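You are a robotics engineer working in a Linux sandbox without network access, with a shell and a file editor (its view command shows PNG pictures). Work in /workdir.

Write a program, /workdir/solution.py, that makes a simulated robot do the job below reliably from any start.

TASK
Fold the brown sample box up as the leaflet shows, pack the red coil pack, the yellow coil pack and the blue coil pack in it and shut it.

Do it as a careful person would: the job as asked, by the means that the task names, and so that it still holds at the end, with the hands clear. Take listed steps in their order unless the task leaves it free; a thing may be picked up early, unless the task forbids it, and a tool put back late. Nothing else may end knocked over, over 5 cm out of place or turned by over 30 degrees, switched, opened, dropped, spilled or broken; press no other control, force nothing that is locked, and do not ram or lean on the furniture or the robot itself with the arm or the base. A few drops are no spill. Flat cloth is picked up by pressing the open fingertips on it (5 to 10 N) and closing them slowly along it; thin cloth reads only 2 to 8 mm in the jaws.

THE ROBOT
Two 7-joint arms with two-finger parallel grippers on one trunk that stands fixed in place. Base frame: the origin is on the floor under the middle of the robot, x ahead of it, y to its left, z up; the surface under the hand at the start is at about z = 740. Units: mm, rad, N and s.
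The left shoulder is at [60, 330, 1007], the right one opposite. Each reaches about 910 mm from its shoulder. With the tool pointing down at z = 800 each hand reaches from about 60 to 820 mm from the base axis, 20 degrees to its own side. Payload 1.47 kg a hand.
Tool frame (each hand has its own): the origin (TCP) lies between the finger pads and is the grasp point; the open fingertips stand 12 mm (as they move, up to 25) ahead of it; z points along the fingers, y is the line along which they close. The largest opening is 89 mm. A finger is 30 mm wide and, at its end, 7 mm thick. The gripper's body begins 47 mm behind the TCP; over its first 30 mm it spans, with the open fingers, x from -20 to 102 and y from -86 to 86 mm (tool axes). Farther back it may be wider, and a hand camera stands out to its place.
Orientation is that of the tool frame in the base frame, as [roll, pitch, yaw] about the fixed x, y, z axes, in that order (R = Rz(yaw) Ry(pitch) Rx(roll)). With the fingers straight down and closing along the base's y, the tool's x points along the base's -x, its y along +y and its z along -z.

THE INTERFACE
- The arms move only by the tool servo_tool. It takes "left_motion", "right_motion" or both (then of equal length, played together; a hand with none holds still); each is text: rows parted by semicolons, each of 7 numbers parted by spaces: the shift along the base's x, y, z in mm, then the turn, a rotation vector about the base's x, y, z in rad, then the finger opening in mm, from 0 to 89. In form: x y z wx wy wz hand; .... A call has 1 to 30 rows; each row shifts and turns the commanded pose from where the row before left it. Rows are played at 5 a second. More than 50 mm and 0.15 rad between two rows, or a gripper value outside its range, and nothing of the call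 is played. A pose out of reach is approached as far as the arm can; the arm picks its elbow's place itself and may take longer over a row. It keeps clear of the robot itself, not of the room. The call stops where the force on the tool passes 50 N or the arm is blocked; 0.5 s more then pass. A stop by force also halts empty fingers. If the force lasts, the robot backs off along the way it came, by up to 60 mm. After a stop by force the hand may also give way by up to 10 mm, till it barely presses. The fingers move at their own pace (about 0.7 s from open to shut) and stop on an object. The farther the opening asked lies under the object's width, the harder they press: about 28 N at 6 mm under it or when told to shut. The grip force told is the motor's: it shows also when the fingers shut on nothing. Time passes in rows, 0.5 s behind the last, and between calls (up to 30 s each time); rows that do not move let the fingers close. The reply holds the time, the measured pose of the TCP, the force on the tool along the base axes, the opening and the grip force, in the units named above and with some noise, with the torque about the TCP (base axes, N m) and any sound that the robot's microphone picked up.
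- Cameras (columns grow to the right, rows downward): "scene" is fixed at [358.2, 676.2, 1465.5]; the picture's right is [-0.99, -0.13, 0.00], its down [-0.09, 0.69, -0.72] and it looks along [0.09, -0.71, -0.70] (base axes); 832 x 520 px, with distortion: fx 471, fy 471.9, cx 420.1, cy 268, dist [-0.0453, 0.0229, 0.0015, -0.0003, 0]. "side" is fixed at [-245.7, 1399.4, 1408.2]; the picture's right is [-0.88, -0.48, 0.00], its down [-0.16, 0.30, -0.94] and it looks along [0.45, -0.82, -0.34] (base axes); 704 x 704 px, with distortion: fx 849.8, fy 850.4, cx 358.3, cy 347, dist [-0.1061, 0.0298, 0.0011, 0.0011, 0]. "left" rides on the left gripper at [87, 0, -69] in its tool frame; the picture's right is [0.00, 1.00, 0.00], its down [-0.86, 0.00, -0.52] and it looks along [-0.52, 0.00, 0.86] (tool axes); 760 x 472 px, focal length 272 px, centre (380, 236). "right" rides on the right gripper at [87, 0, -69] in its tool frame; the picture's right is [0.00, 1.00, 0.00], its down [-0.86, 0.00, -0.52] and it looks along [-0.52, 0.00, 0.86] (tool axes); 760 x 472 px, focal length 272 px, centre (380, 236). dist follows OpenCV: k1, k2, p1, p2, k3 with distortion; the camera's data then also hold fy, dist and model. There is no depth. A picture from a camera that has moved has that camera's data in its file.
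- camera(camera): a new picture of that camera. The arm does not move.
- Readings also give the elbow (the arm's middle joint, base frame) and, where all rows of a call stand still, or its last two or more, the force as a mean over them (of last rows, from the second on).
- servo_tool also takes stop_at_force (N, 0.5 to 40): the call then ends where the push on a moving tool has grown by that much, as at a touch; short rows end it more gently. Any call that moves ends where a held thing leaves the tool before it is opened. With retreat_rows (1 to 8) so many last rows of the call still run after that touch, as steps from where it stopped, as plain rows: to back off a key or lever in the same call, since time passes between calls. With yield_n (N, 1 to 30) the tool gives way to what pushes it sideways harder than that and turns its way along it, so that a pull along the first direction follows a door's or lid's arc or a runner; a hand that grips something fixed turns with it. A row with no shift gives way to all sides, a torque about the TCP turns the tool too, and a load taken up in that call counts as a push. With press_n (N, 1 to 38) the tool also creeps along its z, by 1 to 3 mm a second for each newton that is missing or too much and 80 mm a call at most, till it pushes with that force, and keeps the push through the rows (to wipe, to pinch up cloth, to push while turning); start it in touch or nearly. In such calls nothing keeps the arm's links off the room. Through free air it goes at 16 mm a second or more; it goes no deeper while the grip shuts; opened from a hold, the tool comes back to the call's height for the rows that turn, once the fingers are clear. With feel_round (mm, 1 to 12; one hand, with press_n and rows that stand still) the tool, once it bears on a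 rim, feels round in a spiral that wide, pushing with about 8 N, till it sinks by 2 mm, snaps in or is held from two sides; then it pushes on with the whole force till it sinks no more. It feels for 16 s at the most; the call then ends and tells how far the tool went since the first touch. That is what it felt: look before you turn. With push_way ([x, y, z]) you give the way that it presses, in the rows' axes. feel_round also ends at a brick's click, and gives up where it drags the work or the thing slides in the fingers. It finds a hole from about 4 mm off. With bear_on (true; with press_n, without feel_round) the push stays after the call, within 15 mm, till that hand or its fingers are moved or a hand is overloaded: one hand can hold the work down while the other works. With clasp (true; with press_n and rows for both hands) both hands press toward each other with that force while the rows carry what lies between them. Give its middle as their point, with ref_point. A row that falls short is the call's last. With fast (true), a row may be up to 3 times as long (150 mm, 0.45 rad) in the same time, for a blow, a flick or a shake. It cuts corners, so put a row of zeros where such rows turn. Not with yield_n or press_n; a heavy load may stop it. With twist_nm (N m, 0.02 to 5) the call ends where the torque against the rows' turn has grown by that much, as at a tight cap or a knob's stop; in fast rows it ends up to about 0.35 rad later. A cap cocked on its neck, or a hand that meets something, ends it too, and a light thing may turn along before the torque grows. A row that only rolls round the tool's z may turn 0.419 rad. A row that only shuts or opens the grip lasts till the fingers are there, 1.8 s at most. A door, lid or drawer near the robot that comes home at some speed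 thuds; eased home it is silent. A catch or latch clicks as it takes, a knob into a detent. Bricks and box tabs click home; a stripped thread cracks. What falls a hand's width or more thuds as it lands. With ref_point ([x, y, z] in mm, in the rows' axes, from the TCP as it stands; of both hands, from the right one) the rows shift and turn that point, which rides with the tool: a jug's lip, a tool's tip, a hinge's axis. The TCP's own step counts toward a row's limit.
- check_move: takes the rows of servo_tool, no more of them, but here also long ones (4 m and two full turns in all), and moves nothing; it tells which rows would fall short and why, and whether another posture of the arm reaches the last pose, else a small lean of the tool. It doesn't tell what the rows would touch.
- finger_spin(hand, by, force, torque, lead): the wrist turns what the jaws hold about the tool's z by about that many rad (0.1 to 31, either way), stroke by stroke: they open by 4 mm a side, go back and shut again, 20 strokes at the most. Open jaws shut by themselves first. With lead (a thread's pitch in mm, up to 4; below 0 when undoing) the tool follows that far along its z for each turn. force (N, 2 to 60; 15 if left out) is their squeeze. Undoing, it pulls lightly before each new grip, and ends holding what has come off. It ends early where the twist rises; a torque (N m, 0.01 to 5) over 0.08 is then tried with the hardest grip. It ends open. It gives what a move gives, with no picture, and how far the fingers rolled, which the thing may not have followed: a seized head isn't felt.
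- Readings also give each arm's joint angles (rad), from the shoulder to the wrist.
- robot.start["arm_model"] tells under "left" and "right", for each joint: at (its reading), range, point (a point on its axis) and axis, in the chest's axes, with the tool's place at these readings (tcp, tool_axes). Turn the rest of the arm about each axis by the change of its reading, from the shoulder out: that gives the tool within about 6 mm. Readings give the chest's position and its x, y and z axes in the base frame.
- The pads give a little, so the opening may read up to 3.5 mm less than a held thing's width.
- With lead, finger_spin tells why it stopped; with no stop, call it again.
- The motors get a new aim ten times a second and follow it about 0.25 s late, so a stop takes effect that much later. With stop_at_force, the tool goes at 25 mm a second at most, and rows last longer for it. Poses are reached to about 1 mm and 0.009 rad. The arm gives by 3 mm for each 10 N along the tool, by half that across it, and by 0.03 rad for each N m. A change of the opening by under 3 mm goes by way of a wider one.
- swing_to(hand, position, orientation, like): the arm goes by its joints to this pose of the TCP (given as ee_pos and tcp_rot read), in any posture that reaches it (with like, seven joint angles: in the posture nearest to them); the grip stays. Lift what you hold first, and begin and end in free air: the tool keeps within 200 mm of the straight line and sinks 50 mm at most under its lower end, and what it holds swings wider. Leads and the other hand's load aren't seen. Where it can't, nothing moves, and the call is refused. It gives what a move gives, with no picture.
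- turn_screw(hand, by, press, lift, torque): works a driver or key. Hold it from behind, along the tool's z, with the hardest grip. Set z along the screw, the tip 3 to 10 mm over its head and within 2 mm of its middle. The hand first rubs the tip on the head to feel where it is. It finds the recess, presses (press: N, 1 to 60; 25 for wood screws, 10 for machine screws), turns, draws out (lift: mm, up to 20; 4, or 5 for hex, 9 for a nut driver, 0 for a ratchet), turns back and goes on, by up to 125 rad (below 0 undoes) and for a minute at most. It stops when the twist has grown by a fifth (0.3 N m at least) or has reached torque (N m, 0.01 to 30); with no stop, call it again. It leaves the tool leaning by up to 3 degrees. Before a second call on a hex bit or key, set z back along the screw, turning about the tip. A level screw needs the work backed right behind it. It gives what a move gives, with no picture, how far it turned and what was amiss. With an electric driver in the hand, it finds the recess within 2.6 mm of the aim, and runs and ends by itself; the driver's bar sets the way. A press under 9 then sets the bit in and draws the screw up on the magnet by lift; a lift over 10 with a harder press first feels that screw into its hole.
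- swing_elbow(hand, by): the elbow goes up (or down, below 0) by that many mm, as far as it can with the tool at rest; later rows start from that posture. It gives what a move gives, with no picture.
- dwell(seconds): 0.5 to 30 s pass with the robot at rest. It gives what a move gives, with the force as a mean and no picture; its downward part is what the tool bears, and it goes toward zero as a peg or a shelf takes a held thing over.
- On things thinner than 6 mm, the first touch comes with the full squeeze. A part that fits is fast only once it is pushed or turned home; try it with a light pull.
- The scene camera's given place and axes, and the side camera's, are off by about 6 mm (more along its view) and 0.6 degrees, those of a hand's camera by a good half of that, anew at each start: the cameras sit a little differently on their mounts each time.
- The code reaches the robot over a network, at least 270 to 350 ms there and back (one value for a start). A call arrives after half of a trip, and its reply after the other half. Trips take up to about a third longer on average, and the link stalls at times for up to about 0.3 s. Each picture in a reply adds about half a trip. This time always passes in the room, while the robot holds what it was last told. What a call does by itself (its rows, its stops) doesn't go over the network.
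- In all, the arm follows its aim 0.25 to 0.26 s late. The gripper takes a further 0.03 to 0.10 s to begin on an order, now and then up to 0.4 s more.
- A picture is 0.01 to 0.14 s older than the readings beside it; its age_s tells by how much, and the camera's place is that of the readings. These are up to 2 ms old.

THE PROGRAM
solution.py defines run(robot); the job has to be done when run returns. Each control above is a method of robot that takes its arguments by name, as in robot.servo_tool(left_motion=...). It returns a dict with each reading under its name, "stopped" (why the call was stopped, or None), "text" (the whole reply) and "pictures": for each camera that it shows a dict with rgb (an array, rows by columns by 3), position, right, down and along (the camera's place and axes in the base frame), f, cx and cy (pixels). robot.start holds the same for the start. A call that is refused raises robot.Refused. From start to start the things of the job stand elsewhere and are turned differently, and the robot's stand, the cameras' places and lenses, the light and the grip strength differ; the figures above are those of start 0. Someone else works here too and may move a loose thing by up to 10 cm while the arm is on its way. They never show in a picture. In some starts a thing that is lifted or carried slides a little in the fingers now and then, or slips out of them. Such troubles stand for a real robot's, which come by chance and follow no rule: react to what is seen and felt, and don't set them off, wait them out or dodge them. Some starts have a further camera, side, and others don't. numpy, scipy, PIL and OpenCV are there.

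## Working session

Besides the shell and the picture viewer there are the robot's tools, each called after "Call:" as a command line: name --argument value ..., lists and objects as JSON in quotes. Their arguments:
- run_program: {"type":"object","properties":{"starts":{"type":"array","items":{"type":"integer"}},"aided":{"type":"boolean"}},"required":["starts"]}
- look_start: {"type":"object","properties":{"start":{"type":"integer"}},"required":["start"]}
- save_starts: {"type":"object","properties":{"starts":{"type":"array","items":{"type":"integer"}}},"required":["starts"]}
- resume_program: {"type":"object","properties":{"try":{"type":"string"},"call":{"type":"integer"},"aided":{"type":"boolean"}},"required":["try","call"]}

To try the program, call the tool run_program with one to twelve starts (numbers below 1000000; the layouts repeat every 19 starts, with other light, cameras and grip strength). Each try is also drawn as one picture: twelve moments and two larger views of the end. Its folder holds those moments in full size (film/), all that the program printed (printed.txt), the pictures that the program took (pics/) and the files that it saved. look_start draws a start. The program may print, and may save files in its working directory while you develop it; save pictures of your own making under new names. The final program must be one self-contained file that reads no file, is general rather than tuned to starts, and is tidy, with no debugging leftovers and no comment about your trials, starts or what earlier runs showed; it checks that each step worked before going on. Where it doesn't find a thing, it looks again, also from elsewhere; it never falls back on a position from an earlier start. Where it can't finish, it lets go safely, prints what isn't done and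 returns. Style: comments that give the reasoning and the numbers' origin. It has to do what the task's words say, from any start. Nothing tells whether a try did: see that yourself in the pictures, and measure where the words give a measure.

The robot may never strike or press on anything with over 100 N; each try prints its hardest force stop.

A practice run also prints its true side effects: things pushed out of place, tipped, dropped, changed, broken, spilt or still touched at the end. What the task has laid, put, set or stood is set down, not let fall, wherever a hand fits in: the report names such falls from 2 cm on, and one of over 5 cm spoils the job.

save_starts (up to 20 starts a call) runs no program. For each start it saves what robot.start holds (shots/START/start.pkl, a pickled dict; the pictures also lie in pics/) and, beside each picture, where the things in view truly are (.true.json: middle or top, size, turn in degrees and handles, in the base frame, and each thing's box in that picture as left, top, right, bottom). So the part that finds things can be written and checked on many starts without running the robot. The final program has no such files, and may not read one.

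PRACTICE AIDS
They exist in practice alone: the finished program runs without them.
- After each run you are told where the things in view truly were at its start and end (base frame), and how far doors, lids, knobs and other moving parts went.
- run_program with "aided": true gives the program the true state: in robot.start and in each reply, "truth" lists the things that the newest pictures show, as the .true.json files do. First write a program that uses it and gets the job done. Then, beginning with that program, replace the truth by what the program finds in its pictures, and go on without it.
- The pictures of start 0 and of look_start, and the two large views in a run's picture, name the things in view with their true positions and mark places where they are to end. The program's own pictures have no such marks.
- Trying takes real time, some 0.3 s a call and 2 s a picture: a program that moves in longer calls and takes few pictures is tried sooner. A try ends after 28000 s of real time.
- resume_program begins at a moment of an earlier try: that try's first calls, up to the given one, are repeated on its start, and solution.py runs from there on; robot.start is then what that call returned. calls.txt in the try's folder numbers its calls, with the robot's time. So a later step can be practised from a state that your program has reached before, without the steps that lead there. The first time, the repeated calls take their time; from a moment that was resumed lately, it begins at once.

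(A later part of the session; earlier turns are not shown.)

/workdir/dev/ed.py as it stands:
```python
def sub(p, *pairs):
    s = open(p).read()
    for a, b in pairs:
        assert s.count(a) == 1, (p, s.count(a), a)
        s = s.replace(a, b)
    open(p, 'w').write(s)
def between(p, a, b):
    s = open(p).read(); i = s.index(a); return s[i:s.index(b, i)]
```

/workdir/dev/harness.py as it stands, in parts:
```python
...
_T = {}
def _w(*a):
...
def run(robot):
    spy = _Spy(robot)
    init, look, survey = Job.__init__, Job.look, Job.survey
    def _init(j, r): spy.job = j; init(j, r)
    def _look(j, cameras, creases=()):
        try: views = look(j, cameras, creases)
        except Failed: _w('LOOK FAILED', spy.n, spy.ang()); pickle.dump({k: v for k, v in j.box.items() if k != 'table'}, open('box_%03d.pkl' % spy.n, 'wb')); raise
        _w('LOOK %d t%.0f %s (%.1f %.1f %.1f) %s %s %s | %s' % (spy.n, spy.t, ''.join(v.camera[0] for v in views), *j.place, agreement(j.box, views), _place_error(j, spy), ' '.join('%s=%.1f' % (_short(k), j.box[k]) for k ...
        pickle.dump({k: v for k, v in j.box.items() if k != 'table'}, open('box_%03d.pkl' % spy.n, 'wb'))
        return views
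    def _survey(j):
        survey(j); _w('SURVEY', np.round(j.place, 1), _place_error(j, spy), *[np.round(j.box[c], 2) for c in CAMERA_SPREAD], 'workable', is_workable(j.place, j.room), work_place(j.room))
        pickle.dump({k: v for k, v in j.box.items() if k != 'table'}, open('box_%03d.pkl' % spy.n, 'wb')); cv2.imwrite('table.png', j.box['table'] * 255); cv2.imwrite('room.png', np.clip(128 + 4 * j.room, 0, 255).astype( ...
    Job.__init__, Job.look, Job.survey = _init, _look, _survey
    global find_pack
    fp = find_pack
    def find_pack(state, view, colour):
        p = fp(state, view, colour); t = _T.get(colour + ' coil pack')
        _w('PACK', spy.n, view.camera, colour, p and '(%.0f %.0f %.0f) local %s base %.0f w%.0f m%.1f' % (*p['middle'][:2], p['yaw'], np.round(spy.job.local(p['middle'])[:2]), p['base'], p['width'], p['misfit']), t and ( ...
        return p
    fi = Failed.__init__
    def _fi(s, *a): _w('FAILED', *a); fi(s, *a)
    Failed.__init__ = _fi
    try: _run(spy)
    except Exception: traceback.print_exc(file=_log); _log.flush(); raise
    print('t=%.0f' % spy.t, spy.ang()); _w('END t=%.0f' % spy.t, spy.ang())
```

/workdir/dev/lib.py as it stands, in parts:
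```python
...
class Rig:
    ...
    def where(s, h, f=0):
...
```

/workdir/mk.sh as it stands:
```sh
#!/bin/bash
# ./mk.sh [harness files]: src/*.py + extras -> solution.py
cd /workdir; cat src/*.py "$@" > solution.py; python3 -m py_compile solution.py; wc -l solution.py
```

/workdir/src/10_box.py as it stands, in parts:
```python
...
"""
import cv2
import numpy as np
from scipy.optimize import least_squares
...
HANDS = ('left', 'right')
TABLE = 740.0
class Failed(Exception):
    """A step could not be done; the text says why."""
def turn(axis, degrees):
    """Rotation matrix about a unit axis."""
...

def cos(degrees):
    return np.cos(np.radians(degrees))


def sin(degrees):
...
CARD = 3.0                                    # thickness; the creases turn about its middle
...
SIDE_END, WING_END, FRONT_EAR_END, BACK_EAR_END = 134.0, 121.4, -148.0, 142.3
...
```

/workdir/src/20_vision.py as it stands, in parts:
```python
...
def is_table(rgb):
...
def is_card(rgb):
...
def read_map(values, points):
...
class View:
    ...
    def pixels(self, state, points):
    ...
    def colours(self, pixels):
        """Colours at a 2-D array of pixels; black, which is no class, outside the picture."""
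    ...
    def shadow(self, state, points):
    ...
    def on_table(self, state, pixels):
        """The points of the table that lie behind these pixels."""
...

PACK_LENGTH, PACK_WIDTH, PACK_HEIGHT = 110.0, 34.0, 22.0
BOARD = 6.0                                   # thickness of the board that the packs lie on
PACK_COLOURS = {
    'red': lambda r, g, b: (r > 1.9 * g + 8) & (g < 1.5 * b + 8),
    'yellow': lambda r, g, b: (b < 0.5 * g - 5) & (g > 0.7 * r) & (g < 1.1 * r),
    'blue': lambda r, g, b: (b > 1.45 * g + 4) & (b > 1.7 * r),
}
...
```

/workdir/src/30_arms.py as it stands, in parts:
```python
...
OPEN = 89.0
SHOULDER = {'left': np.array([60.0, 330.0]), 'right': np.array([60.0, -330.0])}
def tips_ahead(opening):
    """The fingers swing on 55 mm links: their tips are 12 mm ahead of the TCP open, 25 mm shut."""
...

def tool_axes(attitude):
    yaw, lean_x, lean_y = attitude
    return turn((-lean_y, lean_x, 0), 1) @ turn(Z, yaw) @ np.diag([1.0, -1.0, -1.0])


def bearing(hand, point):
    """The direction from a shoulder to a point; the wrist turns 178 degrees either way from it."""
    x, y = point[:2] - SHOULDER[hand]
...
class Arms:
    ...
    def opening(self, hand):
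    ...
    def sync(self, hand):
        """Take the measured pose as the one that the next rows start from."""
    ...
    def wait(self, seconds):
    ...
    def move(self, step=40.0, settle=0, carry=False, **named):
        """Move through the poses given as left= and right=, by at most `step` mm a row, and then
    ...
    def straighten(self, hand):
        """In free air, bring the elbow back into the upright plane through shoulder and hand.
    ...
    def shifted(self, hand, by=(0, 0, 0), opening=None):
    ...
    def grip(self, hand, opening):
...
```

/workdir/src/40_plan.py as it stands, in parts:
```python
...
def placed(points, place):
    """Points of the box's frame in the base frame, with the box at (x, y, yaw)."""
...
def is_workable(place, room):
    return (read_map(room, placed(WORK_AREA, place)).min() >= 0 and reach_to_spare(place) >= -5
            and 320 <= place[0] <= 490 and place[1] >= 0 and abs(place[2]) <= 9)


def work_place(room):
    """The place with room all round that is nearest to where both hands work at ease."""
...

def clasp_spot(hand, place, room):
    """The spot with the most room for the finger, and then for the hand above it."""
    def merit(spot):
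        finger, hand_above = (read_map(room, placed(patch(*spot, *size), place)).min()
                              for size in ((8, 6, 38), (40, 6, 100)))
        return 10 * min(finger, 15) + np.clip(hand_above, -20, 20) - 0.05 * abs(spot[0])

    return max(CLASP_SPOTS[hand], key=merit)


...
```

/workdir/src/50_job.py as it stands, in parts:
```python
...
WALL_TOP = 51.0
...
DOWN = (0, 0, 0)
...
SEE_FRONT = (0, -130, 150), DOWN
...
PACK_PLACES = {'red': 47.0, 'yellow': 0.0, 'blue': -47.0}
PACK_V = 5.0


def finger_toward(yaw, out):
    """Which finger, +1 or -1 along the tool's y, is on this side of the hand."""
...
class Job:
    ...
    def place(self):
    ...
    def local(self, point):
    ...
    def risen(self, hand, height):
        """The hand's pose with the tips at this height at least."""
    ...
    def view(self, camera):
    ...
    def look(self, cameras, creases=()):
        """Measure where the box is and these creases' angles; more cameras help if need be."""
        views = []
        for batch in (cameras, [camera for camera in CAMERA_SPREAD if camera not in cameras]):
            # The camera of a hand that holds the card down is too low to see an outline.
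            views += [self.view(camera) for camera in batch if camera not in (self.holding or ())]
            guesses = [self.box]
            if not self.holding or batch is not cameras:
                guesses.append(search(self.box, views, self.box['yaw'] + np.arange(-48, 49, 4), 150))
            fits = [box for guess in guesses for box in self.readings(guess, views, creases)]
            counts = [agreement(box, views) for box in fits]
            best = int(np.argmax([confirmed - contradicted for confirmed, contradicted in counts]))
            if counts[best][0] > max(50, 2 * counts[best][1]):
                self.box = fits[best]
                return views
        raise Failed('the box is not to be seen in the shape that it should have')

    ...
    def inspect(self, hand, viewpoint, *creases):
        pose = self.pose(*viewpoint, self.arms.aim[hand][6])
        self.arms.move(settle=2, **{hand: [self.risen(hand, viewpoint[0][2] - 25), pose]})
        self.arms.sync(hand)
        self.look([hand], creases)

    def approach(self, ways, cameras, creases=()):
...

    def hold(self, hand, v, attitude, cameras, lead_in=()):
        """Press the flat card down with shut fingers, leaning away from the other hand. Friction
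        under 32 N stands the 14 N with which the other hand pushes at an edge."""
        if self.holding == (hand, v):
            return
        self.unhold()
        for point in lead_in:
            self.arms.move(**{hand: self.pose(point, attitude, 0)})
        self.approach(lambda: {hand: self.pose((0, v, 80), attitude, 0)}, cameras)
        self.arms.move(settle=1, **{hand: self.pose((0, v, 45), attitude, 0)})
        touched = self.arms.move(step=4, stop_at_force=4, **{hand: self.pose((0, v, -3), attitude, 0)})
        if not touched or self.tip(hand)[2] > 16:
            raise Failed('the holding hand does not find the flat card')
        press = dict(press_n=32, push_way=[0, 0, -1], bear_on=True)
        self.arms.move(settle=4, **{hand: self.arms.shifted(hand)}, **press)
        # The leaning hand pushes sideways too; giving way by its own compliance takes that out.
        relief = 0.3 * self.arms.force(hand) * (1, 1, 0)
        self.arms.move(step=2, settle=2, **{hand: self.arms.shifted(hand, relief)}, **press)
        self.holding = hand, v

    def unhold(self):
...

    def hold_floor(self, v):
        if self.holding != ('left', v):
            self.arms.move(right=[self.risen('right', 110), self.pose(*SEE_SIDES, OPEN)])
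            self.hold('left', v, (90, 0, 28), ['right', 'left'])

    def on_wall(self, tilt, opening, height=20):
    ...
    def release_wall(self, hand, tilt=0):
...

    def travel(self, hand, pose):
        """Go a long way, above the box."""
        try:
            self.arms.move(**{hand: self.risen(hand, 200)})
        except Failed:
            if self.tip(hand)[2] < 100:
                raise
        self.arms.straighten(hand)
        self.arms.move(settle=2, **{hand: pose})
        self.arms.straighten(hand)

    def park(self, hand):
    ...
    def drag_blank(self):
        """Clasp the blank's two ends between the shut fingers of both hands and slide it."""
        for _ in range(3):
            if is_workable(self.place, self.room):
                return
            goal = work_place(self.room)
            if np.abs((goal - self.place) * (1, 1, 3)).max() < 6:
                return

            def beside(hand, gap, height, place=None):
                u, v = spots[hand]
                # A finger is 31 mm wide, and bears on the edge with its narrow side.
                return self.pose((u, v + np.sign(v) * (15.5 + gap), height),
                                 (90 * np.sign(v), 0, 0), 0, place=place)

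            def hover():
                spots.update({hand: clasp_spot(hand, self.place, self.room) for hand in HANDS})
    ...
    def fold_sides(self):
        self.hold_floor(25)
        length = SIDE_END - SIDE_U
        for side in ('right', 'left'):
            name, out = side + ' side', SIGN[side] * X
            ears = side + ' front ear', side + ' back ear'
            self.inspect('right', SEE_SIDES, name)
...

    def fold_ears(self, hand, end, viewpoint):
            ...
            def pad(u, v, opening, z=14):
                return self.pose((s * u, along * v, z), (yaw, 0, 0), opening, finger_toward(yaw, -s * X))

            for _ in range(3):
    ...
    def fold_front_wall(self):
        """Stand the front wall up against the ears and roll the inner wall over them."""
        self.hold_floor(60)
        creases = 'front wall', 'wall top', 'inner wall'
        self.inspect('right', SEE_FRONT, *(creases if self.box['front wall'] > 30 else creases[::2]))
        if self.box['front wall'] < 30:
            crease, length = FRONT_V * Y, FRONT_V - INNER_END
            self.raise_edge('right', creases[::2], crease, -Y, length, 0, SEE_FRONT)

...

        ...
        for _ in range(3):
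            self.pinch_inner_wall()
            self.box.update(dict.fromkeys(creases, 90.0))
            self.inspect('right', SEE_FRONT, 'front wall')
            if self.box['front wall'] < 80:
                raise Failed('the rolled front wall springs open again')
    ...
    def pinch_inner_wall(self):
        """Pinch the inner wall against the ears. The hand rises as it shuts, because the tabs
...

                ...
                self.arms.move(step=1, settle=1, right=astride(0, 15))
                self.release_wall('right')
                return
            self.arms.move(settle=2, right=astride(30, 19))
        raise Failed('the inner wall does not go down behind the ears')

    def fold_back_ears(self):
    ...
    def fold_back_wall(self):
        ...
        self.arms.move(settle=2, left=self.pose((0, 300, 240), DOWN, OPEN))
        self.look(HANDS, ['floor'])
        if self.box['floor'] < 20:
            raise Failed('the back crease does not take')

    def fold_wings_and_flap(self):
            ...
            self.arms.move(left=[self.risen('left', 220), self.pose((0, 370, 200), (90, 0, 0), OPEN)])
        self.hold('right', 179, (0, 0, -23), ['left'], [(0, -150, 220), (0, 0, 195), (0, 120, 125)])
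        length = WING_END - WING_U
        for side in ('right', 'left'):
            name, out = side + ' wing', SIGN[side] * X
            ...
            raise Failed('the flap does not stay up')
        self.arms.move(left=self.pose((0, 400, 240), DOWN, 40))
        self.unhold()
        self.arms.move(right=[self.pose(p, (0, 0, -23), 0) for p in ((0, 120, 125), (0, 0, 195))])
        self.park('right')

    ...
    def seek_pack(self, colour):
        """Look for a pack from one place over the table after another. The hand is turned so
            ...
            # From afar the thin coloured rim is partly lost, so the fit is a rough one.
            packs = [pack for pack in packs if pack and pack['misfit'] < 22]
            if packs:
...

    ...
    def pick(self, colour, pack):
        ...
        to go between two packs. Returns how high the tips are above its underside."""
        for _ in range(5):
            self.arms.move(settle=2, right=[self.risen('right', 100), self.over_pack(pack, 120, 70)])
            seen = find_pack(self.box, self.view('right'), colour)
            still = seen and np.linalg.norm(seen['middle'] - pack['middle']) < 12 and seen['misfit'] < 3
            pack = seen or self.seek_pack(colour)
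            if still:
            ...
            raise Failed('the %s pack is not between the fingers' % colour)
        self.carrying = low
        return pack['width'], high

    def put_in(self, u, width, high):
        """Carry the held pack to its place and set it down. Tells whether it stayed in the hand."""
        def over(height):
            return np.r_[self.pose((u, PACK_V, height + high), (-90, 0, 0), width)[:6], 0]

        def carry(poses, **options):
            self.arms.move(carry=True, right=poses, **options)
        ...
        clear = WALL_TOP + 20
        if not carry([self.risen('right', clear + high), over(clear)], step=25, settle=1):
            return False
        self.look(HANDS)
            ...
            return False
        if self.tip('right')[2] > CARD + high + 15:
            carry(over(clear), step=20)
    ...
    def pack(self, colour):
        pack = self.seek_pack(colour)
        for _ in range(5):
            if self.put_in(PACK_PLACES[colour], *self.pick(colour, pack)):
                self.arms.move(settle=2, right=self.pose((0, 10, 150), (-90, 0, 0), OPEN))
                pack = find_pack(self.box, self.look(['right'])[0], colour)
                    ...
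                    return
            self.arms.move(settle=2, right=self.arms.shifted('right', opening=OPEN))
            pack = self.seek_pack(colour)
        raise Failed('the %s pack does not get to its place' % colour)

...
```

```bash
cd /workdir && cp -r src dev/src_034 && python3 - <<'E'
exec(open('dev/ed.py').read())
J='src/50_job.py'; V='src/20_vision.py'
# --- tool_axes to the common helpers
ta='''def tool_axes(attitude):
    yaw, lean_x, lean_y = attitude
    return turn((-lean_y, lean_x, 0), 1) @ turn(Z, yaw) @ np.diag([1.0, -1.0, -1.0])


'''
sub('src/30_arms.py', (ta, ''))
sub('src/10_box.py', ("def cos(degrees):", '''def tool_axes(attitude):
    """Axes with z pointing down, turned by a yaw and then leaned toward x and y."""
    yaw, lean_x, lean_y = attitude
    return turn((-lean_y, lean_x, 0), 1) @ turn(Z, yaw) @ np.diag([1.0, -1.0, -1.0])


def cos(degrees):'''))
s=open(V).read(); i=s.index('def find_pack(')
s=s[:i].rstrip('\n')+'''
COMPASS = np.arange(0, 360, 10)
WAYS = np.array([cos(COMPASS), sin(COMPASS), 0 * COMPASS])


def pack_shadow(state, view, colour):
    """The points of the table behind a pack's coloured pixels, or None. The colour runs all round
    the white label, so these points' convex hull is the pack's shadow."""
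    mask = PACK_COLOURS[colour](*np.moveaxis(view.rgb, -1, 0)).astype(np.uint8)
    mask = cv2.morphologyEx(mask, cv2.MORPH_OPEN, np.ones((2, 2), np.uint8))
    rows, columns = np.nonzero(mask)
    if len(rows) < 30:
        return None
    points = view.on_table(state, np.c_[columns, rows] - 0.5)
    label = cv2.connectedComponents(mask)[1][rows, columns] * read_map(state['table'], points)
    sizes = np.bincount(label, minlength=2)
    sizes[0] = 0
    if sizes.max() < 30:
        return None
    middle = points[label == sizes.argmax()].mean(0)
    near = np.linalg.norm(points - middle, axis=1) < 1.4 * PACK_LENGTH
    return points[near & (sizes[label] > 0.01 * sizes.max())]


def block_misses(state, view, extent, pose, width):
    """How far a block's shadow exceeds this extent in each direction. The block's pose is the
    middle of its top and the attitude of a hand that grips it across this width."""
    block = np.array([(a * PACK_LENGTH / 2, b * width / 2, c * (PACK_WIDTH + PACK_HEIGHT - width))
                      for a in (-1, 1) for b in (-1, 1) for c in (0, 1)])
    return (view.shadow(state, block @ tool_axes(pose[3:]).T + pose[:3]) @ WAYS).max(0) - extent


def find_pack(state, view, colour):
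    """The pack of this colour, taken to lie level on its face or its edge; or None."""
    points = pack_shadow(state, view, colour)
    if points is None:
        return None
    extent = (points @ WAYS).max(0)
    # What shows round the pack tells whether it lies on the table, in the box or on the board.
    around = view.colours(view.pixels(state, points[(points @ WAYS).argmax(0)] + 4 * WAYS.T)[None])
    base = 0.0 if is_table(around).mean() > 0.7 else CARD if is_card(around).mean() > 0.5 else BOARD
    start = [*points.mean(0)[:2], COMPASS[np.argmin(extent + np.roll(extent, len(extent) // 2))] + 90]

    def fitted(width):
        def pose(p):
            return np.array([p[0], p[1], TABLE + base + PACK_WIDTH + PACK_HEIGHT - width, p[2], 0, 0])

        result = least_squares(lambda p: block_misses(state, view, extent, pose(p), width), start,
                               loss='soft_l1')
        return Pack(pose(result.x), width, np.sqrt(np.mean(result.fun ** 2)))

    flat, on_edge = fitted(PACK_WIDTH), fitted(PACK_HEIGHT)
    return on_edge if on_edge.misfit < 0.6 * flat.misfit else flat


def find_leaning_pack(state, views, colour, guess):
    """The pack that lies at any height and lean near this pose, from several pictures; or None."""
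    shadows = [(view, pack_shadow(state, view, colour)) for view in views]
    extents = [(view, (points @ WAYS).max(0)) for view, points in shadows if points is not None]
    if len(extents) < 2:
        return None

    def residuals(pose, width):
        miss = np.hstack([block_misses(state, *seen, pose, width) for seen in extents])
        return np.where(miss > 0, 0.5 * miss, miss)           # a wall may hide a part of the pack

    fits = [(least_squares(residuals, guess + (0, 0, 15, 0, *lean), loss='soft_l1', args=(width,)),
             width) for width in (PACK_WIDTH, PACK_HEIGHT)
            for lean in ((20, 0), (-20, 0), (0, 20), (0, -20))]
    packs = [Pack(result.x, width, np.sqrt(np.mean(result.fun ** 2))) for result, width in fits
             if np.hypot(*result.x[4:]) < 47]
    return min(packs, key=lambda pack: pack.misfit, default=None)


'''
s=s.replace("PACK_LENGTH, PACK_WIDTH, PACK_HEIGHT = 110.0", "Pack = namedtuple('Pack', 'pose width misfit')\nPACK_LENGTH, PACK_WIDTH, PACK_HEIGHT = 110.0")
open(V,'w').write(s)
sub('src/10_box.py', ("import cv2\n", "from collections import namedtuple\n\nimport cv2\n"))

old=between(J,"            packs = [pack for pack in packs if pack and","        self.carrying = low")
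sub(J,(old,'''            packs = [pack for pack in packs if pack and pack.misfit < 22]
            if packs:
                return min(packs, key=lambda pack: pack.misfit)
        raise Failed('the %s pack is not to be seen' % colour)

    @staticmethod
    def over_pack(pack, height, opening, turned=0):
        """Square to a pack, with the tips this high above its top once they are shut on it."""
        top, yaw, lean = pack.pose[:3], pack.pose[3], pack.pose[4:]
        least = bearing('right', top) - 165
        attitude = (least + (yaw - least) % 180 + turned, *lean)
        back = height + tips_ahead(pack.width)
        return np.r_[top - back * tool_axes(attitude)[:, 2], attitude, opening]

    def is_packed(self, pack, u):
        middle, yaw = self.local(pack.pose[:3]), (pack.pose[3] - self.box['yaw']) % 180 - 90
        return abs(middle[0] - u) < 8 and abs(middle[1] - PACK_V) < 20 and abs(yaw) < 8 and pack.misfit < 4

    def measure_pack(self, colour, pack):
        """Look at a pack from close by until it stays where it was last seen."""
        for _ in range(5):
            self.arms.move(settle=2, right=[self.risen('right', 100), self.over_pack(pack, 92, 70)])
            views = [self.view('right')]
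            old, pack = pack, find_pack(self.box, views[0], colour)
            if pack is None:
                pack = self.seek_pack(colour)
            elif np.linalg.norm((pack.pose - old.pose)[:2]) < 12:
                break
        else:
            raise Failed('the %s pack does not lie still' % colour)
        if pack.misfit > 2.5:
            # A pack that has slipped from the fingers may lean on a wall or on another pack.
            for turned in (90, 180):
                self.arms.move(settle=3, right=self.over_pack(pack, 110, 70, turned))
                views.append(self.view('right'))
            pack = find_leaning_pack(self.box, views, colour, pack.pose)
            if pack is None or pack.misfit > 4:
                raise Failed('the %s pack is not to be seen whole' % colour)
            self.arms.move(settle=2, right=self.over_pack(pack, 92, 70))
        return pack

    def pick(self, colour, pack):
        """Take a pack by the top of its long sides: only the fingers' ends are thin enough to go
        between two packs."""
        self.arms.place(right=self.over_pack(pack, 13, pack.width + 12))
        low = self.over_pack(pack, -GRIP_DEPTH, pack.width + 12)
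        if self.arms.move(step=4, stop_at_force=5, right=low):
            raise Failed('the fingers come down on the %s pack' % colour)
        self.arms.grip('right', 0)
        if abs(self.arms.opening('right') - pack.width) > 5:
            raise Failed('the %s pack is not between the fingers' % colour)
'''),
("""        return pack['width'], high

    def put_in(self, u, width, high):
        \"\"\"Carry the held pack to its place and set it down. Tells whether it stayed in the hand.\"\"\"
""","""
    def put_in(self, u, width):
        \"\"\"Carry the held pack to its place and set it down. Tells whether it stayed in the hand.\"\"\"
        high = PACK_WIDTH + PACK_HEIGHT - width - GRIP_DEPTH      # of the tips above its underside

"""),
("""        if not carry([self.risen('right', clear + high), over(clear)], step=25, settle=1):
""","""        lifted = self.risen('right', clear + high)
        if not carry([lifted, np.r_[lifted[:4], 0, 0, 0], over(clear)], step=25, settle=1):
"""),
("""        pack = self.seek_pack(colour)
        for _ in range(5):
            if self.put_in(PACK_PLACES[colour], *self.pick(colour, pack)):
""","""        for _ in range(5):
            pack = self.measure_pack(colour, self.seek_pack(colour))
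            self.pick(colour, pack)
            if self.put_in(PACK_PLACES[colour], pack.width):
"""),
("""            self.arms.move(settle=2, right=self.arms.shifted('right', opening=OPEN))
            pack = self.seek_pack(colour)
""",""),
("PACK_V = 5.0\n","PACK_V = 5.0\nGRIP_DEPTH = 9.0\n"),
# --- posture
("""    def travel(self, hand, pose):
        \"\"\"Go a long way, above the box.\"\"\"
        try:
            self.arms.move(**{hand: self.risen(hand, 200)})
        except Failed:
            if self.tip(hand)[2] < 100:
                raise
        self.arms.straighten(hand)
        self.arms.move""","""    def unwind(self, hand):
        \"\"\"Rise above the box, as far as a wound-up arm still can, and straighten the arm there.\"\"\"
        try:
            self.arms.move(**{hand: self.risen(hand, 200)})
        except Failed:
            if self.tip(hand)[2] < 100:
                raise
        self.arms.straighten(hand)

    def travel(self, hand, pose):
        self.unwind(hand)
        self.arms.move"""),
("""        views = []
        for yaw, height, *spots""","""        views = []
        for hand in HANDS:
            self.unwind(hand)
        for yaw, height, *spots"""),
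("""            self.arms.sync(hand)
        blank =""","""            self.arms.sync(hand)
            self.arms.straighten(hand)
        blank ="""),
("""                return self.pose((s * u, along * v, z), (yaw, 0, 0), opening, finger_toward(yaw, -s * X))
""","""                # The elbow folds no further with the wrist 260 mm from the shoulder; nearer than
                # that the hand leans, which moves the wrist by 4.7 mm a degree.
                tip = s * u, along * v, z
                near = 260 - np.linalg.norm(placed(tip, self.place)[:2] - SHOULDER[hand])
                return self.pose(tip, (yaw, np.clip(near / 4.7, 0, 18), 0), opening,
                                 finger_toward(yaw, -s * X))
"""),
("""        self.release_wall('right')
        self.park('right')

""","""        self.release_wall('right')
        self.park('right')
        self.unwind('left')

"""),
("""        self.look(HANDS, ['floor'])
        if self.box['floor'] < 20""","""        self.arms.straighten('left')
        self.look(HANDS, ['floor'])
        if self.box['floor'] < 20"""),
("""        self.arms.move(left=self.pose((0, 400, 240), DOWN, 40))
        self.unhold()
""","""        self.arms.move(left=self.pose((0, 400, 240), DOWN, 40))
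        self.arms.straighten('left')
        self.unhold()
"""),
# --- stale shape on a retry
("def hold(self, hand, v, attitude, cameras, lead_in=()):","def hold(self, hand, v, attitude, cameras, creases=(), lead_in=()):"),
("attitude, 0)}, cameras)\n","attitude, 0)}, cameras, creases)\n"),
("""    def hold_floor(self, v):""","""    def hold_floor(self, v, creases=()):"""),
("['right', 'left'])\n","['right', 'left'], creases)\n"),
("""        self.hold_floor(60)
        creases = 'front wall', 'wall top', 'inner wall'
        self.inspect('right', SEE_FRONT, *(creases if self.box['front wall'] > 30 else creases[::2]))
""","""        creases = 'front wall', 'wall top', 'inner wall'
        begun = creases if self.box['front wall'] > 30 else ()
        self.hold_floor(60, begun)
        self.inspect('right', SEE_FRONT, *(begun or creases[::2]))
"""),
("""            self.pinch_inner_wall()
            self.box.update(dict.fromkeys(creases, 90.0))
""","""            self.box.update(dict.fromkeys(creases, 90.0))
            self.pinch_inner_wall()
"""),
("""        self.hold('right', 179, (0, 0, -23), ['left'], [(0, -150, 220), (0, 0, 195), (0, 120, 125)])
""","""        self.hold('right', 179, (0, 0, -23), ['left'],
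                  lead_in=[(0, -150, 220), (0, 0, 195), (0, 120, 125)])
"""),
# --- drag again if the flat blank has been moved
("""            if is_workable(self.place, self.room):
                return
            goal = work_place(self.room)
            if np.abs((goal - self.place) * (1, 1, 3)).max() < 6:
                return

""","""            goal = drag_goal(self.place, self.room)
            if goal is None:
                return
            self.unhold()

"""),
("""        self.hold_floor(25)
        length = SIDE_END""","""        self.hold_floor(25)
        if self.box['right side'] == 0:
            self.drag_blank()                 # in case that it was moved as the hand came
            self.hold_floor(25)
        length = SIDE_END"""))
sub('src/40_plan.py', ("320 <= place[0]", "375 <= place[0]"),
("def clasp_spot(", '''def drag_goal(place, room):
    """Where the blank is to go from here; None if it can stay."""
    if is_workable(place, room):
        return None
    goal = work_place(room)
    return goal if np.abs((goal - place) * (1, 1, 3)).max() > 12 else None


def clasp_spot('''))
sub('dev/harness.py', (between('dev/harness.py',"    global find_pack","    fi = Failed"), '''    global find_pack, find_leaning_pack
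    fp, fl = find_pack, find_leaning_pack
    def _say(p, cam, colour):
        t = _T.get(colour + ' coil pack')
        _w('PACK', spy.n, cam, colour, p and '(%.0f %.0f %.0f) z%.0f lean %.0f %.0f local %s w%.0f m%.1f' % (*p.pose[[0, 1, 3, 2, 4, 5]], np.round(spy.job.local(p.pose[:3])[:2]), p.width, p.misfit), t and (t['centre'], t.get('yaw'), t.get('tilt')))
        return p
    def find_pack(state, view, colour): return _say(fp(state, view, colour), view.camera, colour)
    def find_leaning_pack(state, views, colour, guess): return _say(fl(state, views, colour, guess), 'LEAN', colour)
'''))
E
grep -n "def drag_blank" -A22 src/50_job.py; grep -n "def pack" -A14 src/50_job.py
```

```text
274:    def drag_blank(self):
275-        """Clasp the blank's two ends between the shut fingers of both hands and slide it."""
276-        for _ in range(3):
277-            goal = drag_goal(self.place, self.room)
278-            if goal is None:
279-                return
280-            self.unhold()
281-
282-            def beside(hand, gap, height, place=None):
283-                u, v = spots[hand]
284-                # A finger is 31 mm wide, and bears on the edge with its narrow side.
285-                return self.pose((u, v + np.sign(v) * (15.5 + gap), height),
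286-                                 (90 * np.sign(v), 0, 0), 0, place=place)
287-
288-            def hover():
289-                spots.update({hand: clasp_spot(hand, self.place, self.room) for hand in HANDS})
290-                return {hand: beside(hand, 6, 70) for hand in HANDS}
291-
292-            spots = {}
293-            self.approach(hover, HANDS)
294-            self.arms.place(**{hand: beside(hand, 6, 35) for hand in HANDS})
295-            if self.arms.move(step=5, stop_at_force=6, **{h: beside(h, 6, 0.5) for h in HANDS}):
296-                if max(self.tip(hand)[2] for hand in HANDS) > 2:
730:    def pack(self, colour):
731-        for _ in range(5):
732-            pack = self.measure_pack(colour, self.seek_pack(colour))
733-            self.pick(colour, pack)
734-            if self.put_in(PACK_PLACES[colour], pack.width):
735-                self.arms.move(settle=2, right=self.pose((0, 10, 150), (-90, 0, 0), OPEN))
736-                pack = find_pack(self.box, self.look(['right'])[0], colour)
737-                if pack and self.is_packed(pack, PACK_PLACES[colour]):
738-                    return
739-        raise Failed('the %s pack does not get to its place' % colour)
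740-
741-    # ----- shutting
742-
743-    def is_shut(self):
744-        self.approach(lambda: {hand: [self.risen(hand, 150), self.pose(SEE_LID[hand], DOWN, OPEN)]
```

```bash
cd /workdir && python3 - <<'E'
exec(open('dev/ed.py').read())
J='src/50_job.py'
sub(J,(between(J,"        def carry(poses","        if self.tip('right')[2] > CARD + high"),'''        def carry(*poses, **options):
            for pose in poses:
                for _ in range(3):
                    self.arms.move(carry=True, settle=1, right=pose, **options)
                    slipped = 'held thing left' in self.arms.reading['text']
                    if slipped:
                        self.arms.wait(1)
                    if self.arms.opening('right') < width - 6:
                        self.carrying = None
                        return False
                    if not slipped:
                        break
            return True

        clear = WALL_TOP + 15
        lifted = self.risen('right', clear + high)
        if not carry(lifted, np.r_[lifted[:4], 0, 0, 0], over(clear), step=25):
            return False
        self.look(HANDS)
        if not (carry(over(clear), over(WALL_TOP + 5), step=20)
                and carry(over(CARD), step=4, stop_at_force=5)):
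            return False
'''))
E
cat > dev/e11.py <<'E'

# induced drops
_put_in = Job.put_in; _drops = {}
def _drop_put_in(self, u, width):
    if 'rng' not in _drops: _drops['rng'] = np.random.default_rng(int(abs(self.robot.start['right_ee_pos'][0]) * 1000 + self.robot.start['left_joint angles'][0] * 1e6) % 100000)
    rng = _drops['rng']; n = _drops[u] = _drops.get(u, 0) + 1
    if n > 1: return _put_in(self, u, width)
    high = PACK_WIDTH + PACK_HEIGHT - width - GRIP_DEPTH
    a = self.risen('right', 66 + high); self.arms.move(step=25, right=a)
    b = np.r_[self.pose((u, PACK_V, 66 + high), (-90, 0, 0), width)[:6], 0]
    D = np.linalg.norm(b[:2] - a[:2]); left = rng.choice([D - rng.uniform(20, 90), rng.uniform(40, 150), rng.uniform(40, 150), rng.uniform(0, 40)])
    self.arms.move(step=25, right=b + (a - b) * left / D)
    _w('DROP at', np.round(self.tip('right')), 'yaw', round(self.arms.aim['right'][3]))
    self.arms.grip('right', width + 15); self.arms.grip('right', 0); self.carrying = None
    return False
Job.put_in = _drop_put_in
E
./mk.sh dev/harness.py dev/e11.py
```

```text
1630 solution.py
```

Call:
run_program --starts '[14,18,13,0]' --aided true

```text
start 14: the program ran to its end; ended at 1193 s after 578 calls; force stops 0; side effects: blue pack was dropped, not set down; blue coil pack was let fall 6 cm into its place; picture: runs/035_start14/film.png
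truly, at the start (base frame, mm): brown sample box middle [356.0, 130.0, 741.0], turned 10.0 degrees; red coil pack middle [355.0, -323.0, 757.0], turned -33.0 degrees; brown sample box inside top [355.0, 132.0, 743.0], turned 10.0 degrees; yellow coil pack middle [394.0, -269.0, 757.0], turned -38.0 degrees; blue coil pack middle [432.0, -215.0, 757.0], turned -34.0 degrees; brown sample box right side middle [465.0, 149.0, 741.0], turned to 0.0 degrees (shut 90.0, open 0.0); sample board middle [394.0, -269.0, 743.0], turned -35.0 degrees; brown sample box right front ear middle [484.0, 33.0, 741.0], turned to -0.0 degrees (shut 90.0, open 0.0); brown sample box right back ear middle [445.0, 262.0, 741.0], turned to 0.0 degrees (shut 90.0, open 0.0); brown sample box front wall middle [375.0, 16.0, 741.0], turned to -0.0 degrees (shut 90.0, open 0.0); box leaflet middle [693.0, 147.0, 873.0], turned -94.0 degrees; brown sample box back wall middle [336.0, 245.0, 741.0], turned to -0.0 degrees (shut 90.0, open 0.0); brown sample box wall top middle [379.0, -11.0, 741.0], turned to -0.0 degrees (shut 90.0, open 0.0); brown sample box inner wall middle [384.0, -37.0, 741.0], turned to 0.0 degrees (shut 90.0, open 0.0); brown sample box left side middle [246.0, 112.0, 741.0], turned to 0.0 degrees (shut 90.0, open 0.0); brown sample box left front ear middle [266.0, -4.0, 741.0], turned to -0.0 degrees (shut 90.0, open 0.0)
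truly, at the end (base frame, mm): brown sample box middle [382.0, 127.0, 741.0], turned 1.0 degrees; red coil pack middle [430.0, 133.0, 754.0], turned -89.0 degrees; brown sample box inside top [382.0, 129.0, 743.0], turned 1.0 degrees; yellow coil pack middle [383.0, 134.0, 754.0], turned -89.0 degrees; blue coil pack middle [342.0, 105.0, 754.0], turned -83.0 degrees; brown sample box lid flap middle [379.0, 399.0, 884.0], turned to 65.8 degrees (shut 90.0, open 0.0); brown sample box lid middle [380.0, 330.0, 817.0], turned to -1.2 degrees (shut 90.0, open 0.0); sample board middle [394.0, -269.0, 743.0], turned -35.0 degrees; brown sample box left lid wing middle [297.0, 322.0, 834.0], turned to 87.5 degrees (shut 90.0, open 0.0); brown sample box right lid wing middle [463.0, 324.0, 834.0], turned to 85.2 degrees (shut 90.0, open 0.0); brown sample box wall top middle [383.0, 39.0, 790.0], turned to 87.2 degrees (shut 90.0, open 0.0); brown sample box front wall middle [383.0, 36.0, 766.0], turned to 89.4 degrees (shut 90.0, open 0.0); brown sample box inner wall middle [383.0, 43.0, 766.0], turned to 91.9 degrees (shut 90.0, open 0.0); brown sample box right front ear middle [441.0, 40.0, 766.0], turned to 89.6 degrees (shut 90.0, open 0.0); brown sample box left front ear middle [326.0, 38.0, 766.0], turned to 89.6 degrees (shut 90.0, open 0.0); brown sample box back wall middle [381.0, 239.0, 755.0], turned to 34.8 degrees (shut 90.0, open 0.0)
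truly, parts that move: brown sample box right side turns from 90 (shut) to 0 (open) degrees: 0 at the start, 0 to 146.6 on the way, 89.4 at the end; brown sample box right front ear turns from 90 (shut) to 0 (open) degrees: -0 at the start, -27.9 to 139.6 on the way, 89.6 at the end; brown sample box right back ear turns from 90 (shut) to 0 (open) degrees: 0 at the start, -27.9 to 137.9 on the way, 84.6 at the end; brown sample box front wall turns from 90 (shut) to 0 (open) degrees: -0 at the start, -0 to 90.7 on the way, 89.4 at the end; brown sample box back wall turns from 90 (shut) to 0 (open) degrees: -0 at the start, -0 to 90.5 on the way, 34.8 at the end; brown sample box wall top turns from 90 (shut) to 0 (open) degrees: -0 at the start, -1.3 to 98.3 on the way, 87.2 at the end; brown sample box inner wall turns from 90 (shut) to 0 (open) degrees: 0 at the start, -0.9 to 109.3 on the way, 91.9 at the end; brown sample box left side turns from 90 (shut) to 0 (open) degrees: 0 at the start, 0 to 158.3 on the way, 89.7 at the end
Could not pack the blue coil pack: the fingers come down on the blue pack.
Could not pack the blue coil pack: the fingers come down on the blue pack.
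Could not pack the blue coil pack: the fingers come down on the blue pack.
Could not pack the blue coil pack: the fingers come down on the blue pack.
Not done: pack the blue coil pack; swing the lid over; shut the box.
t=1192 bw=35 fw=89 iw=92 lfe=90 llw=88 lid=-1 lf=66 rfe=90 rlw=85 wt=87

start 18: the program ran to its end; ended at 1205 s after 569 calls; force stops 0; side effects: none; picture: runs/035_start18/film.png
truly, at the start (base frame, mm): brown sample box middle [370.0, 82.0, 741.0], turned -18.0 degrees; red coil pack middle [347.0, -223.0, 757.0], turned -160.0 degrees; brown sample box inside top [370.0, 84.0, 743.0], turned -18.0 degrees; yellow coil pack middle [367.0, -286.0, 757.0], turned -165.0 degrees; blue coil pack middle [388.0, -349.0, 757.0], turned -161.0 degrees; sample board middle [367.0, -286.0, 743.0], turned -162.0 degrees; brown sample box right side middle [475.0, 47.0, 741.0], turned to 0.0 degrees (shut 90.0, open 0.0); brown sample box front wall middle [333.0, -28.0, 741.0], turned to -0.0 degrees (shut 90.0, open 0.0); brown sample box wall top middle [324.0, -53.0, 741.0], turned to -0.0 degrees (shut 90.0, open 0.0); brown sample box right front ear middle [437.0, -64.0, 741.0], turned to -0.0 degrees (shut 90.0, open 0.0); brown sample box left side middle [265.0, 117.0, 741.0], turned to 0.0 degrees (shut 90.0, open 0.0); brown sample box inner wall middle [316.0, -79.0, 741.0], turned to 0.0 degrees (shut 90.0, open 0.0); brown sample box back wall middle [406.0, 192.0, 741.0], turned to -0.0 degrees (shut 90.0, open 0.0); brown sample box right back ear middle [511.0, 157.0, 741.0], turned to 0.0 degrees (shut 90.0, open 0.0); brown sample box left front ear middle [228.0, 6.0, 741.0], turned to -0.0 degrees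 (shut 90.0, open 0.0); brown sample box left back ear middle [301.0, 227.0, 741.0], turned to 0.0 degrees (shut 90.0, open 0.0)
truly, at the end (base frame, mm): brown sample box middle [393.0, 131.0, 741.0], turned 0.0 degrees; red coil pack middle [439.0, 135.0, 754.0], turned 90.0 degrees; brown sample box inside top [393.0, 132.0, 743.0], turned 0.0 degrees; yellow coil pack middle [393.0, 137.0, 754.0], turned -88.0 degrees; blue coil pack middle [346.0, 137.0, 754.0], turned -90.0 degrees; brown sample box wall top middle [393.0, 42.0, 790.0], turned to 87.2 degrees (shut 90.0, open 0.0); brown sample box front wall middle [393.0, 39.0, 766.0], turned to 89.4 degrees (shut 90.0, open 0.0); brown sample box inner wall middle [393.0, 46.0, 766.0], turned to 92.0 degrees (shut 90.0, open 0.0); brown sample box lid flap middle [393.0, 50.0, 763.0], turned to 87.4 degrees (shut 90.0, open 0.0); brown sample box left front ear middle [336.0, 42.0, 766.0], turned to 89.6 degrees (shut 90.0, open 0.0); brown sample box right front ear middle [451.0, 43.0, 766.0], turned to 89.6 degrees (shut 90.0, open 0.0); brown sample box lid middle [393.0, 136.0, 786.0], turned to 92.7 degrees (shut 90.0, open 0.0); brown sample box left lid wing middle [310.0, 133.0, 767.0], turned to 87.8 degrees (shut 90.0, open 0.0); brown sample box left side middle [306.0, 130.0, 766.0], turned to 89.5 degrees (shut 90.0, open 0.0); brown sample box right lid wing middle [475.0, 134.0, 767.0], turned to 87.8 degrees (shut 90.0, open 0.0); brown sample box right side middle [480.0, 131.0, 766.0], turned to 89.5 degrees (shut 90.0, open 0.0)
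truly, parts that move: brown sample box right side turns from 90 (shut) to 0 (open) degrees: 0 at the start, 0 to 146.7 on the way, 89.5 at the end; brown sample box front wall turns from 90 (shut) to 0 (open) degrees: -0 at the start, -0.1 to 90.6 on the way, 89.4 at the end; brown sample box wall top turns from 90 (shut) to 0 (open) degrees: -0 at the start, -0 to 98.3 on the way, 87.2 at the end; brown sample box right front ear turns from 90 (shut) to 0 (open) degrees: -0 at the start, -27.9 to 139.2 on the way, 89.6 at the end; brown sample box left side turns from 90 (shut) to 0 (open) degrees: 0 at the start, 0 to 154 on the way, 89.5 at the end; brown sample box inner wall turns from 90 (shut) to 0 (open) degrees: 0 at the start, 0 to 109.4 on the way, 92 at the end; brown sample box back wall turns from 90 (shut) to 0 (open) degrees: -0 at the start, -0 to 90.5 on the way, 89.5 at the end; brown sample box right back ear turns from 90 (shut) to 0 (open) degrees: 0 at the start, -27.9 to 137.2 on the way, 89.7 at the end
Could not slide the blank to where there is room: a finger comes down on something beside the blank.
Could not pack the yellow coil pack: the fingers come down on the yellow pack.
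The box is folded, packed and shut.
t=1203 fw=89 iw=92 lfe=90 llw=88 ls=90 lid=93 lf=87 rfe=90 rlw=88 rs=90 wt=87

start 13: the program ran to its end; ended at 933 s after 437 calls; force stops 0; side effects: red coil pack was let fall 4 cm into its place; picture: runs/035_start13/film.png
truly, at the start (base frame, mm): brown sample box middle [438.0, 199.0, 741.0], turned -13.0 degrees; red coil pack middle [455.0, -180.0, 757.0], turned -65.0 degrees; brown sample box inside top [438.0, 200.0, 743.0], turned -13.0 degrees; yellow coil pack middle [516.0, -154.0, 757.0], turned -70.0 degrees; blue coil pack middle [577.0, -128.0, 757.0], turned -66.0 degrees; brown sample box right side middle [546.0, 174.0, 741.0], turned to 0.0 degrees (shut 90.0, open 0.0); brown sample box back wall middle [464.0, 312.0, 741.0], turned to -0.0 degrees (shut 90.0, open 0.0); box leaflet middle [708.0, 184.0, 873.0], turned -89.0 degrees; brown sample box right back ear middle [571.0, 286.0, 741.0], turned to 0.0 degrees (shut 90.0, open 0.0); brown sample box front wall middle [412.0, 86.0, 741.0], turned to -0.0 degrees (shut 90.0, open 0.0); brown sample box right front ear middle [519.0, 59.0, 741.0], turned to -0.0 degrees (shut 90.0, open 0.0); brown sample box left side middle [330.0, 224.0, 741.0], turned to 0.0 degrees (shut 90.0, open 0.0); brown sample box wall top middle [405.0, 59.0, 741.0], turned to -0.0 degrees (shut 90.0, open 0.0); brown sample box left back ear middle [356.0, 336.0, 741.0], turned to 0.0 degrees (shut 90.0, open 0.0); sample board middle [516.0, -154.0, 743.0], turned -67.0 degrees; brown sample box inner wall middle [399.0, 33.0, 741.0], turned to 0.0 degrees (shut 90.0, open 0.0)
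truly, at the end (base frame, mm): brown sample box middle [416.0, 151.0, 741.0], turned 1.0 degrees; red coil pack middle [455.0, 109.0, 780.0], turned -85.0 degrees; brown sample box inside top [416.0, 153.0, 743.0], turned 1.0 degrees; yellow coil pack middle [516.0, -154.0, 757.0], turned -70.0 degrees; blue coil pack middle [577.0, -128.0, 757.0], turned -66.0 degrees; brown sample box right side middle [502.0, 153.0, 766.0], turned to 89.2 degrees (shut 90.0, open 0.0); brown sample box wall top middle [418.0, 63.0, 790.0], turned to 84.3 degrees (shut 90.0, open 0.0); brown sample box right back ear middle [474.0, 244.0, 766.0], turned to 84.1 degrees (shut 90.0, open 0.0); brown sample box right front ear middle [475.0, 64.0, 766.0], turned to 89.6 degrees (shut 90.0, open 0.0); brown sample box inner wall middle [418.0, 67.0, 767.0], turned to 94.8 degrees (shut 90.0, open 0.0); brown sample box front wall middle [418.0, 60.0, 766.0], turned to 89.4 degrees (shut 90.0, open 0.0); brown sample box left side middle [329.0, 149.0, 766.0], turned to 89.4 degrees (shut 90.0, open 0.0); brown sample box back wall middle [413.0, 263.0, 755.0], turned to 33.9 degrees (shut 90.0, open 0.0); brown sample box left back ear middle [354.0, 241.0, 766.0], turned to 84.4 degrees (shut 90.0, open 0.0); brown sample box left front ear middle [360.0, 62.0, 766.0], turned to 89.6 degrees (shut 90.0, open 0.0); brown sample box right lid wing middle [494.0, 350.0, 833.0], turned to 86.1 degrees (shut 90.0, open 0.0)
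truly, parts that move: brown sample box right side turns from 90 (shut) to 0 (open) degrees: 0 at the start, 0 to 146.7 on the way, 89.2 at the end; brown sample box back wall turns from 90 (shut) to 0 (open) degrees: -0 at the start, -0 to 88.1 on the way, 33.9 at the end; brown sample box right back ear turns from 90 (shut) to 0 (open) degrees: 0 at the start, -27.9 to 138.5 on the way, 84.1 at the end; brown sample box front wall turns from 90 (shut) to 0 (open) degrees: -0 at the start, -0.1 to 90.7 on the way, 89.4 at the end; brown sample box right front ear turns from 90 (shut) to 0 (open) degrees: -0 at the start, -27.9 to 136.5 on the way, 89.6 at the end; brown sample box left side turns from 90 (shut) to 0 (open) degrees: 0 at the start, 0 to 151.6 on the way, 89.4 at the end; brown sample box wall top turns from 90 (shut) to 0 (open) degrees: -0 at the start, -0 to 98.4 on the way, 84.3 at the end; brown sample box left back ear turns from 90 (shut) to 0 (open) degrees: 0 at the start, -47.7 to 137.9 on the way, 84.4 at the end
Could not pack the red coil pack: the hand cannot reach its place.
Could not take the hands away: the hand cannot reach its place.
Could not pack the red coil pack: the hand cannot reach its place.
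Could not take the hands away: the hand cannot reach its place.
Could not pack the red coil pack: the hand cannot reach its place.
Could not take the hands away: the hand cannot reach its place.
Could not pack the red coil pack: the hand cannot reach its place.
Could not take the hands away: the hand cannot reach its place.
Not done: pack the red coil pack; pack the yellow coil pack; pack the blue coil pack; swing the lid over; shut the box.
t=933 bw=34 fw=89 iw=95 lbe=84 lfe=90 ls=89 rbe=84 rfe=90 rlw=86 rs=89 wt=84

start 0: the program ran to its end; ended at 975 s after 482 calls; force stops 0; side effects: red pack was dropped, not set down; yellow pack was dropped, not set down; red coil pack was let fall 15 cm into its place; yellow coil pack was let fall 6 cm into its place; picture: runs/035_start0/film.png
truly, at the start (base frame, mm): brown sample box middle [401.0, 12.0, 741.0], turned -7.0 degrees; red coil pack middle [563.0, -335.0, 757.0], turned 69.0 degrees; brown sample box inside top [401.0, 13.0, 743.0], turned -7.0 degrees; yellow coil pack middle [503.0, -308.0, 757.0], turned 64.0 degrees; blue coil pack middle [442.0, -282.0, 757.0], turned 68.0 degrees; sample board middle [503.0, -308.0, 743.0], turned 67.0 degrees; brown sample box back wall middle [415.0, 126.0, 741.0], turned to -0.0 degrees (shut 90.0, open 0.0); brown sample box left side middle [291.0, 25.0, 741.0], turned to 0.0 degrees (shut 90.0, open 0.0); brown sample box right side middle [511.0, -2.0, 741.0], turned to 0.0 degrees (shut 90.0, open 0.0); brown sample box left back ear middle [305.0, 140.0, 741.0], turned to 0.0 degrees (shut 90.0, open 0.0); brown sample box front wall middle [386.0, -103.0, 741.0], turned to -0.0 degrees (shut 90.0, open 0.0); brown sample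 box right back ear middle [525.0, 112.0, 741.0], turned to 0.0 degrees (shut 90.0, open 0.0); brown sample box wall top middle [383.0, -131.0, 741.0], turned to -0.0 degrees (shut 90.0, open 0.0); brown sample box left front ear middle [277.0, -91.0, 741.0], turned to -0.0 degrees (shut 90.0, open 0.0); brown sample box right front ear middle [496.0, -119.0, 741.0], turned to -0.0 degrees (shut 90.0, open 0.0); brown sample box inner wall middle [380.0, -157.0, 741.0], turned to 0.0 degrees (shut 90.0, open 0.0)
truly, at the end (base frame, mm): brown sample box middle [416.0, 151.0, 741.0], turned 0.0 degrees; red coil pack middle [464.0, 158.0, 754.0], turned 90.0 degrees; brown sample box inside top [416.0, 153.0, 743.0], turned 0.0 degrees; yellow coil pack middle [420.0, 141.0, 754.0], turned 88.0 degrees; blue coil pack middle [442.0, -282.0, 757.0], turned 68.0 degrees; brown sample box lid flap middle [415.0, 424.0, 883.0], turned to 66.1 degrees (shut 90.0, open 0.0); brown sample box lid middle [415.0, 355.0, 816.0], turned to -1.4 degrees (shut 90.0, open 0.0); brown sample box left lid wing middle [333.0, 347.0, 834.0], turned to 88.3 degrees (shut 90.0, open 0.0); brown sample box right lid wing middle [499.0, 348.0, 833.0], turned to 85.5 degrees (shut 90.0, open 0.0); sample board middle [503.0, -308.0, 743.0], turned 67.0 degrees; brown sample box wall top middle [417.0, 63.0, 790.0], turned to 86.5 degrees (shut 90.0, open 0.0); brown sample box front wall middle [417.0, 60.0, 766.0], turned to 89.4 degrees (shut 90.0, open 0.0); brown sample box inner wall middle [417.0, 67.0, 766.0], turned to 92.6 degrees (shut 90.0, open 0.0); brown sample box right front ear middle [474.0, 63.0, 766.0], turned to 89.6 degrees (shut 90.0, open 0.0); brown sample box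 left front ear middle [359.0, 63.0, 766.0], turned to 89.6 degrees (shut 90.0, open 0.0); brown sample box back wall middle [416.0, 263.0, 755.0], turned to 34.6 degrees (shut 90.0, open 0.0)
truly, parts that move: brown sample box back wall turns from 90 (shut) to 0 (open) degrees: -0 at the start, -0 to 90.5 on the way, 34.6 at the end; brown sample box left side turns from 90 (shut) to 0 (open) degrees: 0 at the start, 0 to 157.6 on the way, 89.7 at the end; brown sample box right side turns from 90 (shut) to 0 (open) degrees: 0 at the start, 0 to 146.7 on the way, 89.3 at the end; brown sample box left back ear turns from 90 (shut) to 0 (open) degrees: 0 at the start, -68.1 to 139.1 on the way, 85 at the end; brown sample box front wall turns from 90 (shut) to 0 (open) degrees: -0 at the start, -0.1 to 90.6 on the way, 89.4 at the end; brown sample box right back ear turns from 90 (shut) to 0 (open) degrees: 0 at the start, -27.9 to 139.5 on the way, 84.5 at the end; brown sample box wall top turns from 90 (shut) to 0 (open) degrees: -0 at the start, -0 to 97.8 on the way, 86.5 at the end; brown sample box left front ear turns from 90 (shut) to 0 (open) degrees: -0 at the start, -68.1 to 137.2 on the way, 89.6 at the end
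Could not pack the yellow coil pack: the fingers come down on the yellow pack.
Could not pack the yellow coil pack: the fingers come down on the yellow pack.
Could not pack the yellow coil pack: the fingers come down on the yellow pack.
Could not pack the yellow coil pack: the fingers come down on the yellow pack.
Not done: pack the yellow coil pack; pack the blue coil pack; swing the lid over; shut the box.
t=975 bw=35 fw=89 iw=93 lfe=90 llw=88 lid=-1 lf=66 rfe=90 rlw=86 wt=86
```

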